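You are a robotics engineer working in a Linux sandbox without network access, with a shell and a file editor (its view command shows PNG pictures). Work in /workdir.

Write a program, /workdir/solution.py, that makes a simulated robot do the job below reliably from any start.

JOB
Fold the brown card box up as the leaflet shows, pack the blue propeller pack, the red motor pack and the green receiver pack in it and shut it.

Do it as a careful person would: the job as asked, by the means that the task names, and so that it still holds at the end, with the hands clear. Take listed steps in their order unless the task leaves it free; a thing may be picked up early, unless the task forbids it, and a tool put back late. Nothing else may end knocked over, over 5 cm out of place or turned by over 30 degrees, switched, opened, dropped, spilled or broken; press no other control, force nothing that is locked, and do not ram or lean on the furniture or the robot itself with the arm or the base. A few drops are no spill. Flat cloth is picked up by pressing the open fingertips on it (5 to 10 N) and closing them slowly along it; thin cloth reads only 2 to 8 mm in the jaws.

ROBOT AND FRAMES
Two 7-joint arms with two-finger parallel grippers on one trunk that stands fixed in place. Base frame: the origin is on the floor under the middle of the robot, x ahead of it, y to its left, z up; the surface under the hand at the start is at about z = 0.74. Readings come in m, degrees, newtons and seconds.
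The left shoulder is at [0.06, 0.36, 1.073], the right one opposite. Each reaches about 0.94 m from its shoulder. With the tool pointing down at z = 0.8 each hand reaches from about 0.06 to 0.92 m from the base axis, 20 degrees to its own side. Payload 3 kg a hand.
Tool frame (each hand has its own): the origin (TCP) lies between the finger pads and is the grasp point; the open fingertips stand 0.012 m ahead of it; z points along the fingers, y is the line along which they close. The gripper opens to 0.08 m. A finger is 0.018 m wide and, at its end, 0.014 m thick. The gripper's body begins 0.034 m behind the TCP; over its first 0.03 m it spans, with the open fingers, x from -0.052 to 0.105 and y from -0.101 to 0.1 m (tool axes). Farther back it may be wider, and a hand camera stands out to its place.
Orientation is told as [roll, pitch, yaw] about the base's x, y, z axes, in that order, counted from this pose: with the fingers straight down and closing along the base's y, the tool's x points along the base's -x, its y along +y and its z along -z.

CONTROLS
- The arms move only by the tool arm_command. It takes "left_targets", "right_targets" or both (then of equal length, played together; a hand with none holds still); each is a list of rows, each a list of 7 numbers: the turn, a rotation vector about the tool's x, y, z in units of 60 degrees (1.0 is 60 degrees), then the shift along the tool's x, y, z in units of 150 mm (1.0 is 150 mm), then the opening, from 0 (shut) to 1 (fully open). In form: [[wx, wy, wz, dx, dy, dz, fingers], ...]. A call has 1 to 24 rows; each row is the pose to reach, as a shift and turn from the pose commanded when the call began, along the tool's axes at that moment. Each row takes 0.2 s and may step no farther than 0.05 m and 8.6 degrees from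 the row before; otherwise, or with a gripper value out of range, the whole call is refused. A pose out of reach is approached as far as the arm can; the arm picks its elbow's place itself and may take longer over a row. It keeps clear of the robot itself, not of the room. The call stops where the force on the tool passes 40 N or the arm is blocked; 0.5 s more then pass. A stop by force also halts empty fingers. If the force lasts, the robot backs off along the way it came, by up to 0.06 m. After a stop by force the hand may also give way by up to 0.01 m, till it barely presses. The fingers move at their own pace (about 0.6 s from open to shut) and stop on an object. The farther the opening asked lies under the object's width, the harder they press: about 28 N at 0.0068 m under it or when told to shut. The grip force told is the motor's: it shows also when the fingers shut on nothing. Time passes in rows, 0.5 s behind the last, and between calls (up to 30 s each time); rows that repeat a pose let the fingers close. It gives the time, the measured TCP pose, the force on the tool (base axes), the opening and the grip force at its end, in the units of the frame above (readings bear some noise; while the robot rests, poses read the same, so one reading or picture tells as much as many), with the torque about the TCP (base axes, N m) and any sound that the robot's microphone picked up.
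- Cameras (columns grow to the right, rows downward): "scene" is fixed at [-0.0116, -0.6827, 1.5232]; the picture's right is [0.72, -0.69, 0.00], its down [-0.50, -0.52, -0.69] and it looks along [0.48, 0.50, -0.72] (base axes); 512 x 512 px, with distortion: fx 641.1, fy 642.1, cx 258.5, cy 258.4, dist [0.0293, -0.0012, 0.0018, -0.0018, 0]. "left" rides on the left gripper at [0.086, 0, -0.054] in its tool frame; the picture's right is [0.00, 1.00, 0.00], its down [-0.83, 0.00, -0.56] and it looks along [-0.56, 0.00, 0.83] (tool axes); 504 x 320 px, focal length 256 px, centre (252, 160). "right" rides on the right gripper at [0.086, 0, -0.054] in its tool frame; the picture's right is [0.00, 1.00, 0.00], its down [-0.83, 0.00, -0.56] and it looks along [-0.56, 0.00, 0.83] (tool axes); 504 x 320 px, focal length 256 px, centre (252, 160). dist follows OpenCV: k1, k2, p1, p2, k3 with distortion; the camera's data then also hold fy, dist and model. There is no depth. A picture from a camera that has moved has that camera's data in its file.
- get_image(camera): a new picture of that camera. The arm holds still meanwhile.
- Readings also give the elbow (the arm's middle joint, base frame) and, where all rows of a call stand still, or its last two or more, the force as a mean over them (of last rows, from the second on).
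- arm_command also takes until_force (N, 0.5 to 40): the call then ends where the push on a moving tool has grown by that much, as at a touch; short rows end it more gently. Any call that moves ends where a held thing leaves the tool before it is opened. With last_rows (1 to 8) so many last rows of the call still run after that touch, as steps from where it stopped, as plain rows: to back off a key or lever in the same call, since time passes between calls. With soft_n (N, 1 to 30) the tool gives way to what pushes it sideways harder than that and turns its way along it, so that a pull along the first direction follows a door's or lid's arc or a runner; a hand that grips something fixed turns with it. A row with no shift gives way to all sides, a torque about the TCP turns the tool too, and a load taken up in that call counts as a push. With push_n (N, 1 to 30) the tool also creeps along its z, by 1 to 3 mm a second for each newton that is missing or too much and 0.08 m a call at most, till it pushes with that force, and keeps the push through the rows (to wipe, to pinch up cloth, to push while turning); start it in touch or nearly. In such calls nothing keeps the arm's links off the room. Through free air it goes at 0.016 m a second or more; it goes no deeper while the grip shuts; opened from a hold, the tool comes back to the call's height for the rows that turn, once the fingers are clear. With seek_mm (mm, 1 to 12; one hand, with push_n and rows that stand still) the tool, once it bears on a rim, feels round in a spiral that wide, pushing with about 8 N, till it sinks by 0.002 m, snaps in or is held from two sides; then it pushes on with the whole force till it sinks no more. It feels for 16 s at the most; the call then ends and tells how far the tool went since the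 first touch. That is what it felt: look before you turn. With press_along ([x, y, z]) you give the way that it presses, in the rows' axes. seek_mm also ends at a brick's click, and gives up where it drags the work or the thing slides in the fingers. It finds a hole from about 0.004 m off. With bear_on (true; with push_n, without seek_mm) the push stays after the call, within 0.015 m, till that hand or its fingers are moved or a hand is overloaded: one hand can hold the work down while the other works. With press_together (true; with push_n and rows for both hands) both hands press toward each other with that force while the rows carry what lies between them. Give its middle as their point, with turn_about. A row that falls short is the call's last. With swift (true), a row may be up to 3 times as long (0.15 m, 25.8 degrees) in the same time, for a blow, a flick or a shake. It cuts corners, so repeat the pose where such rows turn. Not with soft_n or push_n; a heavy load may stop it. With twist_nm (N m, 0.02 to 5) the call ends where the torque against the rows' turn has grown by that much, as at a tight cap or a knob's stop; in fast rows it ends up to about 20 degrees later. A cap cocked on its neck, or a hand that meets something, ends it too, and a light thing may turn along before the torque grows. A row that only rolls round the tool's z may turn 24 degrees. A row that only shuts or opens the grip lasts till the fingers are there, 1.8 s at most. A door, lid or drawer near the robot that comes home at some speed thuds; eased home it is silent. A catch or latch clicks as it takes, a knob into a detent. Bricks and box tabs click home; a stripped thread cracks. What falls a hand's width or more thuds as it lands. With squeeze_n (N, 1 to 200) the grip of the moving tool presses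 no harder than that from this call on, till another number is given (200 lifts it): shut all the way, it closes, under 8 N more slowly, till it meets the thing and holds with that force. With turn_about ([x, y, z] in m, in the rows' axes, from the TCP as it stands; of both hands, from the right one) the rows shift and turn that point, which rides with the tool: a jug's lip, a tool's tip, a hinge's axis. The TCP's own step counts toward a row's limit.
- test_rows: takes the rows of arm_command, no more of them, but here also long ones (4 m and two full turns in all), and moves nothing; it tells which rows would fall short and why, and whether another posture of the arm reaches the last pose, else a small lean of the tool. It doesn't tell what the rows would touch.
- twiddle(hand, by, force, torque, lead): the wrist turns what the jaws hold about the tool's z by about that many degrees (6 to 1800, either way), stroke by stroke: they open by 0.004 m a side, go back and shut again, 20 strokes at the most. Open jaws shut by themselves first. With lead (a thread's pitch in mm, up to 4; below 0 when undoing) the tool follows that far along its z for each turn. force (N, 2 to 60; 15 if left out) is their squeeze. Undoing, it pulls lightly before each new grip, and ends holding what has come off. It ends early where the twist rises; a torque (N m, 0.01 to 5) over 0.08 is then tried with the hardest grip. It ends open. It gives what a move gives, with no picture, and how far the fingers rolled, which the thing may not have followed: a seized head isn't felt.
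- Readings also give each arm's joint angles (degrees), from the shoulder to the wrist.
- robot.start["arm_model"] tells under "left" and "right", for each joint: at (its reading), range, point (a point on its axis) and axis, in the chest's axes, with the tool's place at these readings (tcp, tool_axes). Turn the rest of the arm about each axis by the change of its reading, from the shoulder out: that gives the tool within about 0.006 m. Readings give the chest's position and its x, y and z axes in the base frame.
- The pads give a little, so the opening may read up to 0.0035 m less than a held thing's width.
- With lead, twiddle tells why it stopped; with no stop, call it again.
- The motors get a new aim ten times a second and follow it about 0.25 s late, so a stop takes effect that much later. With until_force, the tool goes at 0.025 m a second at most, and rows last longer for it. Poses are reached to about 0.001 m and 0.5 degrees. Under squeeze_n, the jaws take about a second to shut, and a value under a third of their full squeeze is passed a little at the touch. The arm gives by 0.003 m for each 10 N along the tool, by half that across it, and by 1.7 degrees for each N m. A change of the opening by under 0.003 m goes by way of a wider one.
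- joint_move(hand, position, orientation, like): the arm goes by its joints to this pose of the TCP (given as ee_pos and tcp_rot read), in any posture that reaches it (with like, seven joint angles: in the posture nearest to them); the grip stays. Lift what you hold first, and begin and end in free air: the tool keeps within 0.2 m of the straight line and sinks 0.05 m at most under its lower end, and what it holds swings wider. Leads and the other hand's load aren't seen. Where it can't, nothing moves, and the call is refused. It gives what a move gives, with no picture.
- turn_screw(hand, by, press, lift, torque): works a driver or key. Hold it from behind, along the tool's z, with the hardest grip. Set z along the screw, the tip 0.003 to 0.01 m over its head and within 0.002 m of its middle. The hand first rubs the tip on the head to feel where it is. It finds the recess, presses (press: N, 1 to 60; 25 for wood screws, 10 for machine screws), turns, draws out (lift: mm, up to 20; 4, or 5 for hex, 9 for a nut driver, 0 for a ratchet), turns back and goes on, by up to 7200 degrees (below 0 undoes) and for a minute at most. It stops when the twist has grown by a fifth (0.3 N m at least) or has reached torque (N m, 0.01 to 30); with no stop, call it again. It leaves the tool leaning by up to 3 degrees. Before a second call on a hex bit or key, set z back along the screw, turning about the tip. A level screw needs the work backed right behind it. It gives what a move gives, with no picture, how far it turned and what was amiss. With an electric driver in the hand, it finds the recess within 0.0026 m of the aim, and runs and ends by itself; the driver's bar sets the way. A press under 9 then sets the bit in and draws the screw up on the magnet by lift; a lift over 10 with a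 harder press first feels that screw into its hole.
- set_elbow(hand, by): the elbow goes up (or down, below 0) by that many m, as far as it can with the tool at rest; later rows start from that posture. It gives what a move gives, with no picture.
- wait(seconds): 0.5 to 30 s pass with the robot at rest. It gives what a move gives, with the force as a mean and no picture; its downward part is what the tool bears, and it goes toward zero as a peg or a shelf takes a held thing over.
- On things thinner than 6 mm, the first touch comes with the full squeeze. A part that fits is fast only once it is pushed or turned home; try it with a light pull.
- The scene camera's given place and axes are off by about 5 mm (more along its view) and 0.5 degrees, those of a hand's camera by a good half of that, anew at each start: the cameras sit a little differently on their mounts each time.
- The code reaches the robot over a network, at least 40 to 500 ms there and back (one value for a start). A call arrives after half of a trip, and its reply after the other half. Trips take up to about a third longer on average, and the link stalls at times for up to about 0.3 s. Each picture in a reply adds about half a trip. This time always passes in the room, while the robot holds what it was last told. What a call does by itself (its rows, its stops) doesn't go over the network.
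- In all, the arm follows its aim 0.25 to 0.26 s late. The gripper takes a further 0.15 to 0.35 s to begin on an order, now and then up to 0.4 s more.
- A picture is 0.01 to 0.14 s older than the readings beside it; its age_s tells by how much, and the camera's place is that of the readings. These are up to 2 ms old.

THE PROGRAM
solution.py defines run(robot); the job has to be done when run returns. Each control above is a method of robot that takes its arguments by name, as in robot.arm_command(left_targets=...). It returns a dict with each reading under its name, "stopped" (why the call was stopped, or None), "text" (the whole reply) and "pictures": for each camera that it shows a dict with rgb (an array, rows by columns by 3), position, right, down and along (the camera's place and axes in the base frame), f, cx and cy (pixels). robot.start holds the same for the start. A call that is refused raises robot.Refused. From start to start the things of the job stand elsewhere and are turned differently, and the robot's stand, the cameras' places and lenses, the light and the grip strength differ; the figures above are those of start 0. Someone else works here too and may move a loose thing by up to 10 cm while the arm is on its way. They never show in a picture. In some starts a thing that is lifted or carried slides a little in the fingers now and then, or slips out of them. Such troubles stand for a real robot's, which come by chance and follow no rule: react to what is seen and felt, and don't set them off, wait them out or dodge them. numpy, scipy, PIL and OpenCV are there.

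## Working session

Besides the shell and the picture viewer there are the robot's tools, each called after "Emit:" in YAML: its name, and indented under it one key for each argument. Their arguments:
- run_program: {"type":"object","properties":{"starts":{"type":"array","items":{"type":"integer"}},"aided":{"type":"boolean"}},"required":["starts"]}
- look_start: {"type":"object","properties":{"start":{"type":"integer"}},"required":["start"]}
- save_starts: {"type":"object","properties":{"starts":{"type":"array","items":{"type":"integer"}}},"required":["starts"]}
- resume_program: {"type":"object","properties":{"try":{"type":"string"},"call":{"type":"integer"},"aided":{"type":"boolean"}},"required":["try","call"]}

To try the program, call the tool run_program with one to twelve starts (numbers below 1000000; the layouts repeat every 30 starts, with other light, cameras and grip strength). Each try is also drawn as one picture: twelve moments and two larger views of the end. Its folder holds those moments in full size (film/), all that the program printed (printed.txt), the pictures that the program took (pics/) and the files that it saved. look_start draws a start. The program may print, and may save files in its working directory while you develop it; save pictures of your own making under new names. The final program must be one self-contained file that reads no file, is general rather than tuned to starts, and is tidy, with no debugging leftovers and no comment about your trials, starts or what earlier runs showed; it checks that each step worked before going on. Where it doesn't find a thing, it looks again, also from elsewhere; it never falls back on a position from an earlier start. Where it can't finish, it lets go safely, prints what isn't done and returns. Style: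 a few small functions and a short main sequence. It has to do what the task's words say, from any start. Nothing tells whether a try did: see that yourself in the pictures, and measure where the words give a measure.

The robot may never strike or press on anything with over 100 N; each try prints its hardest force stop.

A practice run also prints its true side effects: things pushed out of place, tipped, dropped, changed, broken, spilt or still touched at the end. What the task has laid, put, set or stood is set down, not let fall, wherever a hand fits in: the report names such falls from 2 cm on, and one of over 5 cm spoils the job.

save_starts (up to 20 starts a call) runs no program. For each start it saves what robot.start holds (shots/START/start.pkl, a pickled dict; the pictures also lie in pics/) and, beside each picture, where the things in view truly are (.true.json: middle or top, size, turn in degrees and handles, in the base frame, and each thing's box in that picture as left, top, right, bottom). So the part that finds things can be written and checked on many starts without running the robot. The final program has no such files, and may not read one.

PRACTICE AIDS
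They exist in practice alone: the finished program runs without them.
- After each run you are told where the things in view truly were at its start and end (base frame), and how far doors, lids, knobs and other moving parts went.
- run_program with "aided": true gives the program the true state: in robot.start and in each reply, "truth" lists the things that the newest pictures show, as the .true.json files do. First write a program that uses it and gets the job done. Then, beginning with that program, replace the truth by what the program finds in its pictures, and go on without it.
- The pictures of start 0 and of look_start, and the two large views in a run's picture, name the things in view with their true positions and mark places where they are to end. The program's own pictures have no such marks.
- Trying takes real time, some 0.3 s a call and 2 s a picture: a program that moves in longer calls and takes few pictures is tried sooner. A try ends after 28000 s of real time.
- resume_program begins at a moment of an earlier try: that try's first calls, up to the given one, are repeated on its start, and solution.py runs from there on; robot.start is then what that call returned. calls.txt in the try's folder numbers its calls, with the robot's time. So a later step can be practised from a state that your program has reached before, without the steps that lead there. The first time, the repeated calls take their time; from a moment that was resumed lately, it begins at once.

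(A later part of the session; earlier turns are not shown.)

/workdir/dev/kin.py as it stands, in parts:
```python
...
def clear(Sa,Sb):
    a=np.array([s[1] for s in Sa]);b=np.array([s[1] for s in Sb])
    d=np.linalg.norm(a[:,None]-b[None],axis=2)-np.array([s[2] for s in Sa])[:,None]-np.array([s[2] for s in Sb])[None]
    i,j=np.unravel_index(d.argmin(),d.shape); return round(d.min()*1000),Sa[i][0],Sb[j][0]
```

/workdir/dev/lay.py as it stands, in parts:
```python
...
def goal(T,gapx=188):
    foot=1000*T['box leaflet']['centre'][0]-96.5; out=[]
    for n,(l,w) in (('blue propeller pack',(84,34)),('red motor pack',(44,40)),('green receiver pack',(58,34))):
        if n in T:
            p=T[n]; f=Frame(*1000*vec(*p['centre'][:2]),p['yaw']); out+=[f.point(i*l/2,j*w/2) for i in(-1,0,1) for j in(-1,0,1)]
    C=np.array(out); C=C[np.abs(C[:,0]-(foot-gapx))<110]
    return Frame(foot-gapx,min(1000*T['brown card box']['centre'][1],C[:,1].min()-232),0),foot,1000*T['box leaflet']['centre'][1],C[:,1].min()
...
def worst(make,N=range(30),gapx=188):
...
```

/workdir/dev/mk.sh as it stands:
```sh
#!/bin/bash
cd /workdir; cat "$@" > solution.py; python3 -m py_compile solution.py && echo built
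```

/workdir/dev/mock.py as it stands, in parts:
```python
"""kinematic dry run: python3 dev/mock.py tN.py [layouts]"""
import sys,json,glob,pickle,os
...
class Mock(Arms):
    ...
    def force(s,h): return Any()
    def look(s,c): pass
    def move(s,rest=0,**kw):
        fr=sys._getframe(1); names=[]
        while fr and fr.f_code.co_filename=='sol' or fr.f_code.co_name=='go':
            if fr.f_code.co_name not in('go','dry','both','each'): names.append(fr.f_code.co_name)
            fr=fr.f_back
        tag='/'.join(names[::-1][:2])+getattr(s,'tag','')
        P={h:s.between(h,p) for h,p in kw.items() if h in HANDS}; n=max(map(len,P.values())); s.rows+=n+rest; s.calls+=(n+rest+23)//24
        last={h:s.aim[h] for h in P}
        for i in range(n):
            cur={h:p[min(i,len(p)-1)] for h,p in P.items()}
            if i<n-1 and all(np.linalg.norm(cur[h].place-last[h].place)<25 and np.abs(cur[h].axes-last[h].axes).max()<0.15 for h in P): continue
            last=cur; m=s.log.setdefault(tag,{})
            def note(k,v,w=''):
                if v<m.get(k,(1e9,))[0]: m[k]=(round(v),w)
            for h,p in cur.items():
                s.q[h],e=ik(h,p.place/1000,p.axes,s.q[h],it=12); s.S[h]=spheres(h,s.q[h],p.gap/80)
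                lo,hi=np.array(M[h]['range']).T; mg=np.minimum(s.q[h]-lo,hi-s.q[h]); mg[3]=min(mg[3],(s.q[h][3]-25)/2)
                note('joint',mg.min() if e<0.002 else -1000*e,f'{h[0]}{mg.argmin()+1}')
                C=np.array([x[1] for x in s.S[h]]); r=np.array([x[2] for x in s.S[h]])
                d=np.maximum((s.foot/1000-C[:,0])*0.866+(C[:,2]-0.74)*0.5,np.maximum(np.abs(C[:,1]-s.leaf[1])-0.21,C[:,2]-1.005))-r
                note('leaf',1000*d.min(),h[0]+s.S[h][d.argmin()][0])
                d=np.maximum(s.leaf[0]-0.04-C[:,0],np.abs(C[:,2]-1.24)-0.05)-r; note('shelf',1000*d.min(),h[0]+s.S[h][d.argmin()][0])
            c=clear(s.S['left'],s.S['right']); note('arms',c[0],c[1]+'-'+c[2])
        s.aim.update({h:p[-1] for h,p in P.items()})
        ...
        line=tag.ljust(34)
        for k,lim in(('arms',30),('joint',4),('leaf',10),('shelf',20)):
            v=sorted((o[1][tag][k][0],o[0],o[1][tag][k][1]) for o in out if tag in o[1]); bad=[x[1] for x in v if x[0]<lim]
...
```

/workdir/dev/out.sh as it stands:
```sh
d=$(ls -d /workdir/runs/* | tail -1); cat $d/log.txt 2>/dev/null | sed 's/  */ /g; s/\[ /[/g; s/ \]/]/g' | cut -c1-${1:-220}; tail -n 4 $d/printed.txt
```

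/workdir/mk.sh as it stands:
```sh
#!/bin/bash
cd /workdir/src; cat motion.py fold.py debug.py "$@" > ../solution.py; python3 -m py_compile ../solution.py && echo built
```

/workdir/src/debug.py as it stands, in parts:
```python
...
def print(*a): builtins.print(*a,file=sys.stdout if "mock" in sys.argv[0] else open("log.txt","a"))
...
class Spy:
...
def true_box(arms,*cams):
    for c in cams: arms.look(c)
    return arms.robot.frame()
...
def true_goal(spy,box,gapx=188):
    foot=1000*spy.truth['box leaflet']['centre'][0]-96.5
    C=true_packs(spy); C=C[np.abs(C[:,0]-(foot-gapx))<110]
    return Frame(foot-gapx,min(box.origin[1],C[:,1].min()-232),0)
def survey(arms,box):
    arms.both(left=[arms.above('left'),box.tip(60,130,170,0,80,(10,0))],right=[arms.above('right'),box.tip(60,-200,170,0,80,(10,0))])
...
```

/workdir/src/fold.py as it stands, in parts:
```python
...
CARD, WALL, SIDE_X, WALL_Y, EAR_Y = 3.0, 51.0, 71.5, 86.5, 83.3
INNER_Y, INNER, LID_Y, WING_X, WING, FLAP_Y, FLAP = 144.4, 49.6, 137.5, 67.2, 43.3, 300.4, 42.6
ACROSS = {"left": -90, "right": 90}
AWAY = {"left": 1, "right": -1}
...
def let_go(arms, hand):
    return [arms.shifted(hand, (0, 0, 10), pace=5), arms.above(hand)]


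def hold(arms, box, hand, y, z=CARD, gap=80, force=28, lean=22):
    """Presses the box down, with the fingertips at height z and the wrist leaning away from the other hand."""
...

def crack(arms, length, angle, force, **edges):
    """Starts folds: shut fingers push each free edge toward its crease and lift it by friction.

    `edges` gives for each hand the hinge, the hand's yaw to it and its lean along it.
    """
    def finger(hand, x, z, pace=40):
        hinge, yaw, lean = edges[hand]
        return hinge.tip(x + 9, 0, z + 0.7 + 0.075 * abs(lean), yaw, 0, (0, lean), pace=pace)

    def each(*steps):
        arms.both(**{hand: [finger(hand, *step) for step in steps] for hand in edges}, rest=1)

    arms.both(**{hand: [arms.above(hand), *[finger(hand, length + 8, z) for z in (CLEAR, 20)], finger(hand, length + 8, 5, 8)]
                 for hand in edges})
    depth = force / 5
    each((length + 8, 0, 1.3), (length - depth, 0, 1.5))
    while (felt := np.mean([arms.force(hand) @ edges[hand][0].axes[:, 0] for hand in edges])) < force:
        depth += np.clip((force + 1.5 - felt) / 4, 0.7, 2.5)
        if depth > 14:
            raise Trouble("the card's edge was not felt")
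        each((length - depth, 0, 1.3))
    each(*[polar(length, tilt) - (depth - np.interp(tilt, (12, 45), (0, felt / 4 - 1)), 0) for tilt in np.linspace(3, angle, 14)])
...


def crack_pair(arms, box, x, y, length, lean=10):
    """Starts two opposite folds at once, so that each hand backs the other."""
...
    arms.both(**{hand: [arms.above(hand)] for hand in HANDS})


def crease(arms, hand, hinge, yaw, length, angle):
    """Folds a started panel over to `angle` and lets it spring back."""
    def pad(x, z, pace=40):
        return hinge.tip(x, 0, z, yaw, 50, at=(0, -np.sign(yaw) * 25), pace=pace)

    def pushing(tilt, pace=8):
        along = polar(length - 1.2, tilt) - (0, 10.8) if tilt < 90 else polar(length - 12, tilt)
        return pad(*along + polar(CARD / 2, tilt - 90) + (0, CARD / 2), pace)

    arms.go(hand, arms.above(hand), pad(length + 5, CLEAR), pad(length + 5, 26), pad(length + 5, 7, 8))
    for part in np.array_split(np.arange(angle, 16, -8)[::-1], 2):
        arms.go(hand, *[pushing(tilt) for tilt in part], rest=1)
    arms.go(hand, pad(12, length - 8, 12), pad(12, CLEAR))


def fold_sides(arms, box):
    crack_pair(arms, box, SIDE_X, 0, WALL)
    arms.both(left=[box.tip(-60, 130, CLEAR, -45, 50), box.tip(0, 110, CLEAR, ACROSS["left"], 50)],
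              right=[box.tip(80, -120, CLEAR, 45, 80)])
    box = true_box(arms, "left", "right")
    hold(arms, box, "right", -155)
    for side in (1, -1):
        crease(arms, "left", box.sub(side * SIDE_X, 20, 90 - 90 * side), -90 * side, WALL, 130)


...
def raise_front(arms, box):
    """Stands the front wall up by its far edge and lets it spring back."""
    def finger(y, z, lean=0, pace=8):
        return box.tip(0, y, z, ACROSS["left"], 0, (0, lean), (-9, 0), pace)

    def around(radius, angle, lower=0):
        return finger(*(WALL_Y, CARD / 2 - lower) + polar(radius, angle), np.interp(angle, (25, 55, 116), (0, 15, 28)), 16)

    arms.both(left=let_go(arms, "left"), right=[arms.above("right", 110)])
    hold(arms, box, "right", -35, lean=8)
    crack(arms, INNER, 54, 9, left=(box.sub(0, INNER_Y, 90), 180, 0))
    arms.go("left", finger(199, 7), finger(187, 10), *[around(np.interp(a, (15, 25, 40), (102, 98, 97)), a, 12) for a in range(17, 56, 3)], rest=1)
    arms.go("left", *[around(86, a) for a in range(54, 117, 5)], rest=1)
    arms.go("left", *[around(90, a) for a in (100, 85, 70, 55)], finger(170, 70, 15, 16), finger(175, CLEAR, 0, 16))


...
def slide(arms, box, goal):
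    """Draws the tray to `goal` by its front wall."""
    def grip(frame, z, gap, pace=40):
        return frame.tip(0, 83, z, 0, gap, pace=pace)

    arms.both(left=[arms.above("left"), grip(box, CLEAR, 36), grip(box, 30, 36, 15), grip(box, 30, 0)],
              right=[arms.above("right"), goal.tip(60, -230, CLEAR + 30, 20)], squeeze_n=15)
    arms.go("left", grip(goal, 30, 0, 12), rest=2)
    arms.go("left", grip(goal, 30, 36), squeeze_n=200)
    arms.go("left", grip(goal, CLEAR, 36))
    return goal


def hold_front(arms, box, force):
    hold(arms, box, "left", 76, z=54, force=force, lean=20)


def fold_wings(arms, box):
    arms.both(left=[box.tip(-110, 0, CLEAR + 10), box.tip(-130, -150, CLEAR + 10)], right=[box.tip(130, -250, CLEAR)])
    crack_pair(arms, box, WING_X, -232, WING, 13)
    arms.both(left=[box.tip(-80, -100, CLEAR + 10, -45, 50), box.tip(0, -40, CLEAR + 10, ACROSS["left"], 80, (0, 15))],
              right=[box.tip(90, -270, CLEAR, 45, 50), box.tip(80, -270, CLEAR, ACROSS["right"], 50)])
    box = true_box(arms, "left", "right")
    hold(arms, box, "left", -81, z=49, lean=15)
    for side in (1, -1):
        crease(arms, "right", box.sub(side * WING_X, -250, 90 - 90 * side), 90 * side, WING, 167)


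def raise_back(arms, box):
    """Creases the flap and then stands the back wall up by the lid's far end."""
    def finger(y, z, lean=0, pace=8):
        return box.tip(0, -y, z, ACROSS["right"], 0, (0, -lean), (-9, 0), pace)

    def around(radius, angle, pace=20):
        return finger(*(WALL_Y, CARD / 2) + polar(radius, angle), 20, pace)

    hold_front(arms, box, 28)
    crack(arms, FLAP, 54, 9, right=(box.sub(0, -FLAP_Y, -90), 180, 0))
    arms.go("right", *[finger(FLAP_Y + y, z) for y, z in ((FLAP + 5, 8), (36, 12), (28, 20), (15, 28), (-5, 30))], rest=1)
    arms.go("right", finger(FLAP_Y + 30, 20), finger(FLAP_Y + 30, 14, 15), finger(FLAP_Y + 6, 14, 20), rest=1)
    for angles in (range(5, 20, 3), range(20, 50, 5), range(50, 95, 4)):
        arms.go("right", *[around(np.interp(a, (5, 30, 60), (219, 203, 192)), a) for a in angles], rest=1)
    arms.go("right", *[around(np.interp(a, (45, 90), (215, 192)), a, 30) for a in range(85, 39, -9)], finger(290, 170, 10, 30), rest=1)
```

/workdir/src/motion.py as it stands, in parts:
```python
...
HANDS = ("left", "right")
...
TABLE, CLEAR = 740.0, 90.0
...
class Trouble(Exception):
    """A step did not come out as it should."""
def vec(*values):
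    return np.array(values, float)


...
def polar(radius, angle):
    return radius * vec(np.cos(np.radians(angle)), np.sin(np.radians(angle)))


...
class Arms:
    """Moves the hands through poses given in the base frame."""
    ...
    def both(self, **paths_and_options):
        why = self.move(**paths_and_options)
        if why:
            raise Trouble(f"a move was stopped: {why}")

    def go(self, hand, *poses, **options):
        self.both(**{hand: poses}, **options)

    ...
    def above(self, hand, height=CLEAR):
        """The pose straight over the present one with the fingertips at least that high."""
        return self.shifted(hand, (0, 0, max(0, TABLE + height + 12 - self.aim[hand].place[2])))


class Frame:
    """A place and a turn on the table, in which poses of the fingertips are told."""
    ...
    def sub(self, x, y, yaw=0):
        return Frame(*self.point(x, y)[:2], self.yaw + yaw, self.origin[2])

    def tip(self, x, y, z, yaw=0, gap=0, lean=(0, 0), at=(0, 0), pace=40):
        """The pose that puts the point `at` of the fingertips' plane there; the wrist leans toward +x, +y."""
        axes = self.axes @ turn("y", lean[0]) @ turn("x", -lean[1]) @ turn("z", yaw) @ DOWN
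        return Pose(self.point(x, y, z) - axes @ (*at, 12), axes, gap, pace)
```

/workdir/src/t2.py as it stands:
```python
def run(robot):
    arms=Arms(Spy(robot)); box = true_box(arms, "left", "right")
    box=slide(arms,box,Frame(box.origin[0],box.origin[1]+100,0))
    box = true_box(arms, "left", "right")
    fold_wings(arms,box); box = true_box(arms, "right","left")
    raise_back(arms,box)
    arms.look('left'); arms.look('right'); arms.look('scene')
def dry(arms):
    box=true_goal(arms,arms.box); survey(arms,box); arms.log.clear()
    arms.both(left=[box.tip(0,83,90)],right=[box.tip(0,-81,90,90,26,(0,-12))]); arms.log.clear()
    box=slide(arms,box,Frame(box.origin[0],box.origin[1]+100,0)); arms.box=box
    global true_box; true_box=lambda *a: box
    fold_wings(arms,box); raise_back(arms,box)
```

```bash
cd /workdir/dev; cat > s2.py <<'E'
from lay import *
from multiprocessing import Pool
N=[1,3,7,10,11,15,19,21,23,27]
def mv(b): return Frame(min(b.origin[0]+20,470),b.origin[1]+100,0)
def A(b,xl,z,ll,yl,lr,yr,lx):
    b=mv(b); return dict(left=b.tip(xl,yl,z,-90,50,(lx,ll)),right=b.tip(0,yr,5,90,70,(0,-lr)))
def C(b,xr,z,ll,yr,lr):
    b=mv(b); return dict(left=b.tip(0,-81,51,-90,80,(0,ll)),right=b.tip(xr,yr,z,90,50,(0,-lr)))
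def P(b,x,z,l):
    b=mv(b); return dict(left=b.tip(-x,-216,z,0,0,(0,l)),right=b.tip(x,-248,z,0,0,(0,-l)))
def B(b,y,z,lr,yaw):
    b=mv(b); return dict(right=b.tip(25,y,z,yaw,0,(0,-lr)))
def f(a): return a[0].__name__,a[1:],worst(lambda b:a[0](b,*a[1:]),N)
if __name__=='__main__':
    V=[(A,*p,ll,-213,22,-330,0) for p in((-90,7),(-90,60),(-12,12),(-40,60)) for ll in(15,20)]+[(C,*p,20,-255,lr) for p in((90,7),(90,70),(12,12)) for lr in(0,15)]+[(P,128,1,13),(P,128,90,13),(P,105,33,13)]+[(B,*p,90) for p in((-360,90,0),(-200,170,20),(-90,195,20))]
    with Pool(2) as p:
        for a in p.map(f,V): print(*a)
E
export OMP_NUM_THREADS=1; time python3 s2.py
```

```text
A (-90, 7, 15, -213, 22, -330, 0)  jl 23@1 leaf 81@7 jr 16@7 arms 63@11:l6-l6
A (-90, 7, 20, -213, 22, -330, 0)  jl 26@1 leaf 81@7 jr 16@7 arms 81@11:l6-l6
A (-90, 60, 15, -213, 22, -330, 0)  jl 25@1 leaf 81@7 jr 16@7 arms 54@11:l7-l6
A (-90, 60, 20, -213, 22, -330, 0)  jl 28@1 leaf 81@7 jr 16@7 arms 65@11:plug-l6
A (-12, 12, 15, -213, 22, -330, 0)  jl 15@1 leaf 81@7 jr 16@7 arms 49@3:l6-l6
A (-12, 12, 20, -213, 22, -330, 0)  jl 19@1 leaf 81@7 jr 16@7 arms 68@3:l6-l6
A (-40, 60, 15, -213, 22, -330, 0)  jl 21@1 leaf 81@7 jr 16@7 arms 43@19:l7-l6
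A (-40, 60, 20, -213, 22, -330, 0)  jl 24@1 leaf 81@7 jr 16@7 arms 56@11:plug-l6
C (90, 7, 20, -255, 0)  jl 34@23 leaf 9@1 jr 21@10 arms 37@15:plug-l5
C (90, 7, 20, -255, 15)  jl 34@23 leaf 6@7 jr 23@10 arms 90@1:plug-l6
C (90, 70, 20, -255, 0)  jl 34@23 leaf 41@1 jr 18@10 arms 58@15:l6-l5
C (90, 70, 20, -255, 15)  jl 34@23 leaf 37@1 jr 21@10 arms 111@1:l6-l6
C (12, 12, 20, -255, 0)  jl 34@23 leaf 79@1 jr 8@10 arms 45@15:l7-l5
C (12, 12, 20, -255, 15)  jl 34@23 leaf 76@1 jr 13@10 arms 81@15:plug-l6
P (128, 1, 13)  jl 24@1 leaf 25@1 jr 29@10 arms 73@11:l6-l6
P (128, 90, 13)  jl 27@1 leaf 69@1 jr 26@10 arms 70@11:l7-l5
P (105, 33, 13)  jl 24@1 leaf 61@1 jr 24@10 arms 32@11:l6-l6
B (-360, 90, 0, 90)  jr 9@10 leaf 107@1
B (-200, 170, 20, 90)  jr 9@10 leaf 142@1
B (-90, 195, 20, 90)  jr 11@10 leaf 155@1
real	0m5.592s
user	0m10.213s
sys	0m0.091s
```

```bash
cd /workdir; python3 - <<'E'
s=open('src/fold.py').read()
a=s.index("def crease("); b=s.index("def fold_sides(")
s=s[:a]+'''def crease(arms, box, hand, side, hinge, y, length, angle, lean=0):
    """Folds a started panel at one side over to `angle` with a finger's pad, and lets it spring back."""
    def pad(x, z, pace=40):
        return box.tip(side * (hinge + x - 25), y, z + 0.15 * lean, ACROSS[hand], 50, (0, lean * AWAY[hand]), pace=pace)

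    def pushing(tilt, pace=8):
        along = polar(length - 1.2, tilt) - (0, 10.8) if tilt < 90 else polar(length - 12, tilt)
        return pad(*along + polar(CARD / 2, tilt - 90) + (0, CARD / 2), pace)

    arms.go(hand, arms.above(hand, 70), pad(length + 5, 70), pad(length + 5, 26), pad(length + 5, 7, 8))
    for part in np.array_split(np.arange(angle, 16, -8)[::-1], 2):
        arms.go(hand, *[pushing(tilt) for tilt in part], rest=1)
    arms.go(hand, pad(12, length - 8, 12), pad(12, 70))


'''+s[b:]
s=s.replace('''crease(arms, "left", box.sub(side * SIDE_X, 20, 90 - 90 * side), -90 * side, WALL, 130)''','''crease(arms, box, "left", side, SIDE_X, 20, WALL, 130)''')
a=s.index("def fold_wings("); b=s.index("def raise_back(")
s=s[:a]+'''def fold_wings(arms, box):
    arms.both(left=[box.tip(-110, 0, CLEAR), box.tip(-128, -150, CLEAR, lean=(0, 13))])
    crack_pair(arms, box, WING_X, -232, WING, 13)
    arms.both(left=[box.tip(-80, -100, CLEAR, -45, 50, (0, 15)), box.tip(0, -60, CLEAR, ACROSS["left"], 80, (0, 20))],
              right=[box.tip(100, -270, CLEAR, 20, 50, (0, -15)), box.tip(80, -270, CLEAR, ACROSS["right"], 50, (0, -15))])
    box = true_box(arms, "left", "right")
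    hold(arms, box, "left", -81, z=49, lean=18)
    crease(arms, box, "right", 1, WING_X, -255, WING, 167, 15)
    hold(arms, box, "right", -330, gap=70)
    arms.go("left", *let_go(arms, "left"), box.tip(-90, -160, CLEAR, ACROSS["left"], 50, (0, 17)))
    crease(arms, box, "left", -1, WING_X, -215, WING, 167, 17)


'''+s[b:]
s=s.replace('''        return box.tip(0, -y, z, ACROSS["right"], 0, (0, -lean), (-9, 0), pace)''','''        return box.tip(25, -y, z, ACROSS["right"], 0, (0, -lean), (-9, 0), pace)''')
s=s.replace("right=(box.sub(0, -FLAP_Y, -90), 180, 0))","right=(box.sub(25, -FLAP_Y, -90), 180, 0))")
s=s.replace('''    hold_front(arms, box, 28)
''','''    arms.go("left", arms.above("left"), box.tip(-40, -100, CLEAR + 10, ACROSS["left"], 80, (0, 17)))
    hold_front(arms, box, 28)
    arms.go("right", *let_go(arms, "right"))
''')
s=s.replace('''right=[arms.above("right"), goal.tip(60, -230, CLEAR + 30, 20)], squeeze_n=15)''','''right=[arms.above("right"), goal.tip(90, -270, CLEAR, 45, 0, (0, -13)), goal.tip(128, -248, CLEAR, 0, 0, (0, -13))], squeeze_n=15)''')
open('src/fold.py','w').write(s)
s=open('dev/mock.py').read()
s=s.replace("            c=clear(","""                pz=min((p.place+p.axes@v)[2]-740 for v in((105,20,-38),(105,-20,-38),(30,101,-34),(-30,101,-34),(30,-101,-34),(-30,-101,-34))); note('table',pz,h[0])
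            c=clear(""")
s=s.replace("('shelf',20))","('shelf',20),('table',4))")
open('dev/mock.py','w').write(s)
E
./mk.sh t2.py; export OMP_NUM_THREADS=1; time python3 dev/mock.py t2.py 1 3 5 7 10 11 15 19 21 23
```

```text
built
rows 382 calls 40
slide                              arms 30@15:l7-l5 joint 6@10:r4 leaf 73@1:rhand shelf 70@1:rl7 table 76@1:l
fold_wings                         arms 76@11:l6-l6 joint 16@10:r4 leaf 67@1:rhand shelf 90@1:rl7 table 101@1:l
fold_wings/crack_pair              arms 35@11:l6-l6 joint 20@10:r4 leaf 45@5:rhand shelf 71@1:rl7 table 24@1:l
fold_wings/hold                    arms 113@1:l6-l6 joint 4@23:r4 leaf 94@1:rhand shelf 149@7:rl6 table 4@1:r
fold_wings/crease                  arms 38@21:plug-l6 joint 9@23:r4 leaf 24@1:rhand shelf 108@1:rl7 table 27@1:l
raise_back                         arms 54@23:l5-plug joint 3@23:r4 BAD[23] leaf 80@1:rhand shelf 131@1:rl7 table 22@1:r
raise_back/hold_front              arms 167@3:plug-l6 joint 18@23:l4 leaf 120@1:lhand shelf 190@1:ll7 table 58@1:l
raise_back/crack                   arms 220@23:l6-l5 joint 6@10:r4 leaf 80@1:rhand shelf 169@3:rl6 table 47@1:r
real	0m6.830s
user	0m11.009s
sys	0m0.100s
```

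Emit:
resume_program:
  try: "068_start5"
  call: 86
  aided: true

```text
start 5: the program crashed; ended at 249 s after 14 calls; force stops 0; side effects: spares box right dust is still touched; spares box left dust is still touched; picture: runs/069_start5/film.png
truly, at the start (base frame, m): brown card box middle [0.473, -0.14, 0.741], turned 179.0 degrees; blue propeller pack middle [0.391, 0.129, 0.749], turned -26.0 degrees; brown card box inside top [0.473, -0.141, 0.743], turned 179.0 degrees; red motor pack middle [0.551, 0.09, 0.75], turned -56.0 degrees; green receiver pack middle [0.579, 0.172, 0.748], turned -29.0 degrees; box leaflet middle [0.699, -0.17, 0.873], turned -90.0 degrees; brown card box left side middle [0.57, -0.14, 0.741], turned to -0.0 degrees (shut 90.0, open 0.0); brown card box left back ear middle [0.569, -0.252, 0.741], turned to 0.0 degrees (shut 90.0, open 0.0); brown card box back wall middle [0.472, -0.252, 0.741], turned to -0.0 degrees (shut 90.0, open 0.0); brown card box left front ear middle [0.571, -0.028, 0.741], turned to -0.0 degrees (shut 90.0, open 0.0); brown card box left lid wing middle [0.558, -0.363, 0.741], turned to 0.0 degrees (shut 90.0, open 0.0); brown card box front wall middle [0.474, -0.027, 0.741], turned to -0.0 degrees (shut 90.0, open 0.0); brown card box lid middle [0.471, -0.359, 0.741], turned to 0.0 degrees (shut 90.0, open 0.0); brown card box right side middle [0.376, -0.139, 0.741], turned to -0.0 degrees (shut 90.0, open 0.0); brown card box right back ear middle [0.375, -0.25, 0.741], turned to 0.0 degrees (shut 90.0, open 0.0); brown card box wall top middle [0.474, 0.002, 0.741], turned to -0.0 degrees (shut 90.0, open 0.0)
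truly, at the end (base frame, m): brown card box middle [0.443, -0.043, 0.742], turned 174.0 degrees; blue propeller pack middle [0.391, 0.129, 0.749], turned -26.0 degrees; brown card box inside top [0.443, -0.044, 0.743], turned 174.0 degrees; red motor pack middle [0.551, 0.09, 0.75], turned -56.0 degrees; green receiver pack middle [0.579, 0.172, 0.748], turned -29.0 degrees; brown card box right lid wing middle [0.335, -0.255, 0.741], turned to -0.1 degrees (shut 90.0, open 0.0); brown card box left lid wing middle [0.507, -0.273, 0.742], turned to 1.1 degrees (shut 90.0, open 0.0); brown card box lid middle [0.421, -0.261, 0.741], turned to 0.0 degrees (shut 90.0, open 0.0); brown card box lid flap middle [0.411, -0.363, 0.742], turned to 0.2 degrees (shut 90.0, open 0.0); brown card box right back ear middle [0.393, -0.12, 0.767], turned to 93.3 degrees (shut 90.0, open 0.0); brown card box back wall middle [0.432, -0.154, 0.741], turned to -0.0 degrees (shut 90.0, open 0.0); brown card box left back ear middle [0.478, -0.128, 0.767], turned to 93.1 degrees (shut 90.0, open 0.0); box leaflet middle [0.699, -0.17, 0.873], turned -90.0 degrees; brown card box right side middle [0.372, -0.036, 0.767], turned to 90.3 degrees (shut 90.0, open 0.0); brown card box left side middle [0.514, -0.05, 0.767], turned to 90.5 degrees (shut 90.0, open 0.0); brown card box right front ear middle [0.41, 0.044, 0.767], turned to 89.6 degrees (shut 90.0, open 0.0)
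truly, parts that move: brown card box left side turns from 90 (shut) to 0 (open) degrees: -0 at the start, -0 to 92 on the way, 90.5 at the end; brown card box left back ear turns from 90 (shut) to 0 (open) degrees: 0 at the start, 0 to 94.4 on the way, 93.1 at the end; brown card box back wall turns from 90 (shut) to 0 (open) degrees: -0 at the start, -0.1 to 0.6 on the way, -0 at the end; brown card box left front ear turns from 90 (shut) to 0 (open) degrees: -0 at the start, -0 to 95.3 on the way, 89.6 at the end; brown card box left lid wing turns from 90 (shut) to 0 (open) degrees: 0 at the start, 0 to 1.1 on the way, 1.1 at the end; brown card box front wall turns from 90 (shut) to 0 (open) degrees: -0 at the start, -0 to 90.5 on the way, 89.6 at the end; brown card box lid turns from 90 (shut) to 0 (open) degrees: 0 at the start, 0 to 0.2 on the way, 0 at the end; brown card box right side turns from 90 (shut) to 0 (open) degrees: -0 at the start, -0 to 92 on the way, 90.3 at the end
Traceback (most recent call last):
  File "solution.py", line 442, in run
    fold_wings(arms,box); box = true_box(arms, "right","left")
    ~~~~~~~~~~^^^^^^^^^^
  File "solution.py", line 340, in fold_wings
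    crack_pair(arms, box, WING_X, -232, WING, 13)
    ~~~~~~~~~~^^^^^^^^^^^^^^^^^^^^^^^^^^^^^^^^^^^
  File "solution.py", line 211, in crack_pair
    crack(arms, length, 45, 25, right=(box.sub(x, y - 16), 0, -lean), left=(box.sub(-x, y + 16, 180), 180, -lean))
    ~~~~~^^^^^^^^^^^^^^^^^^^^^^^^^^^^^^^^^^^^^^^^^^^^^^^^^^^^^^^^^^^^^^^^^^^^^^^^^^^^^^^^^^^^^^^^^^^^^^^^^^^^^^^^^
  File "solution.py", line 203, in crack
    raise Trouble("the card's edge was not felt")
<run_path>.Trouble: the card's edge was not felt
```

```bash
cd /workdir; bash dev/out.sh 200 | sed -E 's/ (lfe|rfe|fw|wt|iw)=[0-9]+//g'
```

```text
[1] true_box:417 look left rbe=94 lbe=93 rs=90 ls=91
[2] true_box:417 look right rbe=94 lbe=93 rs=90 ls=91
frame [419.4 -140.3 740.] -2.3
[3] slide:326 L[-1.1 81. 29.9] g9.4/19 F[0 0 1] R[134.5 -142.3 89.] g0.1/27 F[0 0 0] b[0 -3 0]0 rbe=93 lbe=93 rs=90 ls=91 
[4] slide:328 L[-8.8 184.6 31.2] g9.4/19 F[0 0 0] b[-5 101 1]2 rbe=93 lbe=93 rs=90 ls=91 
[5] slide:329 L[-6.3 182.6 29.8] g36.3/0 F[1 0 0] b[-3 99 0]2 rbe=93 lbe=93 rs=90 ls=91 
[6] slide:330 L[-7.1 183.6 89.1] g36.3/0 F[0 0 0] b[-3 99 0]2 rbe=93 lbe=93 rs=90 ls=91 
[7] true_box:417 look left rbe=93 lbe=93 rs=90 ls=91
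[8] true_box:417 look right lbe=93 rs=90 ls=91
frame [420.4 -40.8 740.] 0.2
[9] fold_wings:339 L[-127. -152.1 89.] g0.0/24 F[0 0 0] b[0 0 0]-0 lbe=93 rs=90 ls=91 
[10] crack:196 L[-127. -214.8 7.3] g0.0/24 F[0 0 0] R[129.5 -247.9 5.8] g0.1/26 F[0 -1 0] b[0 0 0]-0 lbe=93 rs=90 ls=91 
[11] crack:199 L[-118.8 -216.4 3.3] g0.0/23 F[-10 4 7] R[116.5 -248.9 3.2] g0.1/26 F[8 -1 2] b[17 -1 0]-4 lbe=93 rs=90 ls=91 
[12] crack:204 L[-118.1 -216.6 3.5] g0.0/24 F[-11 1 5] R[114.9 -250. 3.8] g0.1/27 F[8 -1 1] b[22 -1 0]-5 lbe=93 rs=90 ls=91 
[13] crack:204 L[-117.2 -216.8 3.5] g0.0/24 F[-16 3 6] R[113.7 -251.1 4.1] g0.1/26 F[13 -2 1] b[23 -2 -1]-6 lbe=93 rs=90 ls=91 
[14] crack:204 L[-116.6 -216.7 3.5] g0.0/24 F[-19 3 7] R[113.2 -251.1 4.4] g0.1/26 F[16 -2 0] b[23 -2 0]-6 lbe=93 rs=90 ls=90 llw=1 
    ~~~~~^^^^^^^^^^^^^^^^^^^^^^^^^^^^^^^^^^^^^^^^^^^^^^^^^^^^^^^^^^^^^^^^^^^^^^^^^^^^^^^^^^^^^^^^^^^^^^^^^^^^^^^^^
  File "solution.py", line 203, in crack
    raise Trouble("the card's edge was not felt")
<run_path>.Trouble: the card's edge was not felt
```

```bash
cd /workdir/dev; cat > s2.py <<'E'
from lay import *
from multiprocessing import Pool
N=[1,3,7,10,11,15,19,21,23,27]
def P(b,y,x,z,o,l,lx):
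    b=b.sub(0,y); return dict(left=b.tip(-x,o,z,0,0,(-lx,l)),right=b.tip(x,-o,z,0,0,(lx,-l)))
def f(a): return a[0].__name__,a[1:],worst(lambda b:a[0](b,*a[1:]),N)
if __name__=='__main__':
    V=[(P,-136,x,z,o,l,lx) for o,l in((12,0),(20,0),(8,5)) for x,z,lx in((119,1,0),(117,13,5),(105,33,15))]+[(P,0,x,z,o,0,lx) for o in(20,35) for x,z,lx in((131,1,0),(116,37,0),(116,37,12))]
    with Pool(2) as p:
        for a in p.map(f,V): print(*a)
E
export OMP_NUM_THREADS=1; time python3 s2.py; cd ..; grep -c True runs/046_start20/*.txt; ls runs/046_start20; head -c 2500 runs/046_start20/printed.txt
```

```text
P (-136, 119, 1, 12, 0, 0)  jl 12@1 leaf 51@1 jr 23@10 arms 14@11:l7-l5
P (-136, 117, 13, 12, 0, 5)  jl 14@15 leaf 51@1 jr 25@10 arms 51@11:l7-l5
P (-136, 105, 33, 12, 0, 15)  jl 16@15 leaf 56@1 jr 29@10 arms 94@1:plug-cam
P (-136, 119, 1, 20, 0, 0)  jl 15@1 leaf 51@1 jr 23@10 arms 15@11:l7-l5
P (-136, 117, 13, 20, 0, 5)  jl 16@15 leaf 51@1 jr 25@10 arms 50@21:l7-l5
P (-136, 105, 33, 20, 0, 15)  jl 18@15 leaf 56@1 jr 29@10 arms 98@1:plug-cam
P (-136, 119, 1, 8, 5, 0)  jl 16@15 leaf 51@1 jr 23@10 arms 24@11:l7-l5
P (-136, 117, 13, 8, 5, 5)  jl 18@1 leaf 51@1 jr 25@10 arms 59@21:l7-l5
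P (-136, 105, 33, 8, 5, 15)  jl 19@15 leaf 56@1 jr 29@10 arms 95@1:plug-cam
P (0, 131, 1, 20, 0, 0)  jl 31@11 leaf 41@1 jr 28@15 arms 28@21:l7-l5
P (0, 116, 37, 20, 0, 0)  jl 30@23 leaf 72@1 jr 24@10 arms -2@21:l7-l5
P (0, 116, 37, 20, 0, 12)  jl 17@23 leaf 53@1 jr 32@10 arms 91@21:l7-l5
P (0, 131, 1, 35, 0, 0)  jl 28@23 leaf 41@1 jr 28@10 arms 37@19:l7-l5
P (0, 116, 37, 35, 0, 0)  jl 28@23 leaf 72@1 jr 23@10 arms 8@19:l7-l5
P (0, 116, 37, 35, 0, 12)  jl 15@23 leaf 53@1 jr 31@10 arms 98@19:l7-l5
runs/046_start20/calls.txt:0
runs/046_start20/joints.txt:22
runs/046_start20/printed.txt:0
calls.txt
film.png
joints.txt
printed.txt
solution.py
[1] run:293 L[ -0.6 175.7   0.5] g80 F[-0.1  0.5 -0.1] R[  0.5 -83.6  20.7] g60 F[-0.4 -0.1  0.5]  
case 424 -30 177 88 0 (0, 0)
[2] run:297 R[ 88.2 -53.9   2.7] g60 F[0.8 0.5 0.5]  
[3] run:298 R[ 87.9 106.3  -0.8] g60 F[ 1.  -0.5 -0.1]  
[4] run:299 R[ 86.9 -51.4   0.5] g60 F[-0.7  0.2  1.4]  
case 424 -30 177 88 60 (0, 0)
[5] run:297 R[ 88.8 -52.5  59. ] g60 F[ 0.7 -0.4 -0.3]  
[6] run:298 R[ 87.8 106.   60.3] g60 F[0.1 0.2 0.1]  
[7] run:299 R[ 87.3 -54.   57.8] g60 F[ 0.3 -0.4  0.7]  
case 424 -30 177 0 30 (0, 0)
[8] run:297 R[ -0.8 -53.6  29.2] g60 F[ 0.   0.2 -0.2]  
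[9] run:298 lF[ 4. 29. -5.] R[ 1.9 99.5 28.8] g60 F[ -2.9 -29.6   4.1]  
[10] run:299 R[ -1.6 -52.7  30.9] g60 F[ 0.1 -1.  -0.4]  
case 424 -30 177 -88 0 (0, 0)
[11] run:297 R[-87.9 -52.3   1.3] g60 F[-0.7  0.3 -0.4]  
[12] run:298 R[-88.   50.4  -0.3] g60 F[-0.8 -0.5 -0.1]  ['right hand out of reach, approached as far as the arm can: row 7 (row 7: the arm would meet the other arm; short by 0.006 m and 0.0 degrees)']
[13] run:299 R[-87.8 -53.9  -0.2] g60 F[ 0.7 -0.8 -0.2]  
case 424 -30 177 -88 60 (0, 0)
[14] run:297 R[-86.6 -52.3  60.4] g60 F[-0.7  0.8 -1.3]  
[15] run:298 R[-88.1  49.5  59.7] g60 F[-0.5  0.6  0.3]  ['right hand out of reach, approached as far as the arm can: row 7 (row 7: the arm would meet the other arm; short by 0.008 m and 0.0 degrees)']
[16] run:299 R[-86.9 -52.7  61.9] g60 F[ 0.1 -0.2  0.2]  
case 424 -30 177 -70 20 (28, 0)
[17] run:297 R[-69.5 -53.   19.7] g60 F[0.3 0.  0.3]  
[18] run:298 lF[ 4. 26. -4.] R[-67.6 101.6  20.4] g60 F[ -3.7 -25.6   3.9]  
[19] run:299 R[-70.  -49.1  20.9] g60 F[ 0.6  1.2 -0.1]  
case 424 -30 177 70 20 (-28, 0)
[20] run:297 R[ 70.1 -52.4  19.8] g60 F[-0.2  0.   0.2]  
[21] run:298 R[69.9 62.3 20.9] g60 F[1.2 0.1 0.5]  ['right hand out of reach, approached as far as the arm can: row 8 (row 8: the arm would meet the other arm; short by 0.005 m and 0.0 degrees)']
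[22] run:299 R[ 68.5 -52.1  18.9] g60 F[ 0.   0.2 -0.6]  
[23] run:293 L[ 1.  55.7  1.3] g80 F[ 0.8  0.1 -0.4] R[  -0.9 -204.7   19.8] g60 F[ 0.4 -0.9 -0.2]  
case 424 -30 55 88 0 (0, 0)
[24] run:297 R[  87.3 -175.    -1.7] g60 F[-0.1  0.   0. ]  
[25] run:298 lF[-1.  3. -1.] R[ 88.6 -16.1  -0.7] g60 F[ 0.8 -3.7  0. ]  
[26] run:299 R[  88.4 -175.6   -0.4] g60 F[-0.9  0.5  0.1]  
case 424 -30 55 88 60 (0, 0)
[27] run:297 R[  88.9 -177.1   56.8] g60 F[-0.5  0.4 -0.4]  
[28] run:298 lF[-0. 10. -1.] R[ 89.8 -17.8  59.5] g60 F[  0.9 -10.3   1.1]  
[29] run:299 R[  86.6 -176.1   59
real	0m3.556s
user	0m5.977s
sys	0m0.166s
```

```bash
cd /workdir; python3 - <<'E'
s=open('src/fold.py').read()
a=s.index("def crack("); b=s.index("def crease(")
s=s[:a]+'''def crack(arms, length, angle, force, **edges):
    """Starts folds: a corner of the shut fingers pushes each free edge toward its crease and lifts it by friction.

    `edges` gives for each hand the hinge, the hand's yaw to it and its lean along it.
    """
    def finger(hand, x, z, pace=40):
        hinge, yaw, lean = edges[hand]
        corner = polar(1, yaw)[0] * vec(9, 11 * np.sign(lean))
        return hinge.tip(x, 0, z + 1.2, yaw, 0, (min(10, z / 3), lean), corner, pace)

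    def each(*steps):
        arms.both(**{hand: [finger(hand, *step) for step in steps] for hand in edges}, rest=1)

    each((length + 8, CLEAR), (length + 8, 20), (length + 8, 5, 8))
    depth = force / 4
    each((length + 8, 0, 1.3), (length - depth, 0, 1.5))
    while (felt := np.mean([arms.force(hand) @ edges[hand][0].axes[:, 0] for hand in edges])) < force:
        depth += np.clip((force + 1.5 - felt) / 2.8, 0.7, 4)
        if depth > 10 + force / 2:
            raise Trouble("the card's edge was not felt")
        each((length - depth, 0, 1.3))
    each(*[polar(length, tilt) - (depth - np.interp(tilt, (12, 45), (0, felt / 3.5 - 1)), 0) for tilt in np.linspace(3, angle, 14)])
    each(*[polar(length, tilt) - (0, 2) for tilt in np.linspace(angle, 15, 7)], (length + 8, 10, 5))


def crack_pair(arms, box, x, y, length):
    """Starts two opposite folds at once, so that each hand backs the other."""
    crack(arms, length, 45, 25, right=(box.sub(x, y), 0, -12), left=(box.sub(-x, y, 180), 180, -12))
    arms.both(**{hand: [arms.above(hand)] for hand in HANDS})


'''+s[b:]
s=s.replace("crack_pair(arms, box, WING_X, -232, WING, 13)","crack_pair(arms, box, WING_X, -236, WING)")
s=s.replace("(box.sub(25, -FLAP_Y, -90), 180, 0)","(box.sub(35, -FLAP_Y, -90), 180, 8)")
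s=s.replace("(box.sub(0, INNER_Y, 90), 180, 0)","(box.sub(-8, INNER_Y, 90), 180, 8)")
s=s.replace("    crack(arms, INNER, 54, 9,","    crack(arms, INNER, 54, 9,")
open('src/fold.py','w').write(s)
E
cat > src/t2.py <<'E'
def run(robot):
    arms=Arms(Spy(robot))
    box = true_box(arms, "left", "right")
    fold_wings(arms,box); box = true_box(arms, "right","left")
    raise_back(arms,box)
    arms.look('left'); arms.look('right'); arms.look('scene')
def dry(arms):
    box=true_goal(arms,arms.box); survey(arms,box); arms.log.clear()
    global true_box; true_box=lambda *a: box
    fold_sides(arms,box)
    arms.both(left=[box.tip(0,83,90)],right=[box.tip(0,-81,90,90,26,(0,-12))])
    box=slide(arms,box,Frame(box.origin[0],box.origin[1]+100,0)); arms.box=box
    fold_wings(arms,box); raise_back(arms,box)
E
./mk.sh t2.py; export OMP_NUM_THREADS=1; time python3 dev/mock.py t2.py 1 3 5 7 10 11 15 19 21 23
```

```text
built
rows 545 calls 57
fold_sides/crack_pair              arms 40@21:l7-l5 joint 19@10:r4 leaf 33@1:rplug shelf 39@1:rl7 table 27@1:r
fold_sides                         arms 38@15:l6-l5 joint 13@10:r4 leaf 75@1:rhand shelf 53@1:rl7 table 116@1:l
fold_sides/hold                    arms 51@15:l6-l5 joint 5@10:r4 leaf 94@1:rhand shelf 138@10:rl5 table 4@1:r
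fold_sides/crease                  arms 48@1:l6-l6 joint 21@1:l4 leaf 16@1:lhand shelf 96@1:ll7 table 53@1:l
                                   arms -39@1:l7-l5 BAD[1, 15, 10, 7, 3, 5, 23, 19, 21, 11] joint 2@10:r4 BAD[10, 7] leaf 106@1:rhand shelf 146@10:rl5 table 32@1:r
slide                              arms 30@15:l7-l5 joint 6@10:r4 leaf 73@1:rhand shelf 70@1:rl7 table 76@1:l
fold_wings                         arms 62@19:l7-l5 joint 16@10:r4 leaf 67@1:rhand shelf 70@1:rl7 table 101@1:l
fold_wings/crack_pair              arms 28@11:l6-l6 BAD[11] joint 17@1:l4 leaf 43@1:rplug shelf 53@1:rl7 table 27@1:r
fold_wings/hold                    arms 113@1:l6-l6 joint 4@23:r4 leaf 94@1:rhand shelf 149@7:rl6 table 4@1:r
fold_wings/crease                  arms 38@21:plug-l6 joint 9@23:r4 leaf 24@1:rhand shelf 108@1:rl7 table 27@1:l
raise_back                         arms 54@23:l5-plug joint 3@23:r4 BAD[23] leaf 80@1:rhand shelf 131@1:rl7 table 22@1:r
raise_back/hold_front              arms 167@3:plug-l6 joint 18@23:l4 leaf 120@1:lhand shelf 190@1:ll7 table 58@1:l
raise_back/crack                   arms 213@23:l5-l5 joint 12@23:r4 leaf 69@1:rhand shelf 137@1:rl7 table 34@1:r
real	0m11.246s
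user	0m19.569s
sys	0m0.115s
```

Emit:
resume_program:
  try: "069_start5"
  call: 92
  aided: true

```text
start 5: the program ran to its end; ended at 345 s after 48 calls; force stops 0; side effects: spares box roll is still touched; picture: runs/070_start5/film.png
truly, at the start (base frame, m): brown card box middle [0.473, -0.14, 0.741], turned 179.0 degrees; blue propeller pack middle [0.391, 0.129, 0.749], turned -26.0 degrees; brown card box inside top [0.473, -0.141, 0.743], turned 179.0 degrees; red motor pack middle [0.551, 0.09, 0.75], turned -56.0 degrees; green receiver pack middle [0.579, 0.172, 0.748], turned -29.0 degrees; box leaflet middle [0.699, -0.17, 0.873], turned -90.0 degrees; brown card box left side middle [0.57, -0.14, 0.741], turned to -0.0 degrees (shut 90.0, open 0.0); brown card box left back ear middle [0.569, -0.252, 0.741], turned to 0.0 degrees (shut 90.0, open 0.0); brown card box back wall middle [0.472, -0.252, 0.741], turned to -0.0 degrees (shut 90.0, open 0.0); brown card box left front ear middle [0.571, -0.028, 0.741], turned to -0.0 degrees (shut 90.0, open 0.0); brown card box left lid wing middle [0.558, -0.363, 0.741], turned to 0.0 degrees (shut 90.0, open 0.0); brown card box front wall middle [0.474, -0.027, 0.741], turned to -0.0 degrees (shut 90.0, open 0.0); brown card box lid middle [0.471, -0.359, 0.741], turned to 0.0 degrees (shut 90.0, open 0.0); brown card box right side middle [0.376, -0.139, 0.741], turned to -0.0 degrees (shut 90.0, open 0.0); brown card box right back ear middle [0.375, -0.25, 0.741], turned to 0.0 degrees (shut 90.0, open 0.0); brown card box wall top middle [0.474, 0.002, 0.741], turned to -0.0 degrees (shut 90.0, open 0.0)
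truly, at the end (base frame, m): brown card box middle [0.427, -0.038, 0.741], turned -177.0 degrees; blue propeller pack middle [0.391, 0.129, 0.749], turned -26.0 degrees; red motor pack middle [0.551, 0.09, 0.75], turned -56.0 degrees; green receiver pack middle [0.579, 0.172, 0.748], turned -29.0 degrees; brown card box wall top middle [0.423, 0.045, 0.792], turned to 94.0 degrees (shut 90.0, open 0.0); brown card box inner wall middle [0.423, 0.042, 0.767], turned to 86.2 degrees (shut 90.0, open 0.0); brown card box front wall middle [0.422, 0.048, 0.767], turned to 90.5 degrees (shut 90.0, open 0.0); brown card box left side middle [0.498, -0.034, 0.767], turned to 90.5 degrees (shut 90.0, open 0.0); brown card box right side middle [0.356, -0.041, 0.767], turned to 91.2 degrees (shut 90.0, open 0.0); brown card box left back ear middle [0.473, -0.117, 0.767], turned to 93.2 degrees (shut 90.0, open 0.0); brown card box right back ear middle [0.388, -0.121, 0.766], turned to 93.4 degrees (shut 90.0, open 0.0); brown card box lid flap middle [0.443, -0.359, 0.742], turned to 0.0 degrees (shut 90.0, open 0.0); brown card box lid middle [0.438, -0.257, 0.742], turned to -0.0 degrees (shut 90.0, open 0.0); brown card box back wall middle [0.432, -0.15, 0.742], turned to 0.0 degrees (shut 90.0, open 0.0); brown card box left lid wing middle [0.525, -0.256, 0.742], turned to -0.0 degrees (shut 90.0, open 0.0); brown card box right lid wing middle [0.351, -0.265, 0.742], turned to 1.2 degrees (shut 90.0, open 0.0)
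truly, parts that move: brown card box left side turns from 90 (shut) to 0 (open) degrees: -0 at the start, -0 to 90.8 on the way, 90.5 at the end; brown card box left back ear turns from 90 (shut) to 0 (open) degrees: 0 at the start, 0 to 93.4 on the way, 93.2 at the end; brown card box back wall turns from 90 (shut) to 0 (open) degrees: -0 at the start, -0.1 to 0.4 on the way, 0 at the end; brown card box left front ear turns from 90 (shut) to 0 (open) degrees: -0 at the start, -0 to -0 on the way, -0 at the end; brown card box left lid wing turns from 90 (shut) to 0 (open) degrees: 0 at the start, -0.8 to 6.8 on the way, -0 at the end; brown card box front wall turns from 90 (shut) to 0 (open) degrees: -0 at the start, -0 to 90.5 on the way, 90.5 at the end; brown card box lid turns from 90 (shut) to 0 (open) degrees: 0 at the start, -0.5 to 0.1 on the way, -0 at the end; brown card box right side turns from 90 (shut) to 0 (open) degrees: -0 at the start, -0 to 91.5 on the way, 91.2 at the end
```

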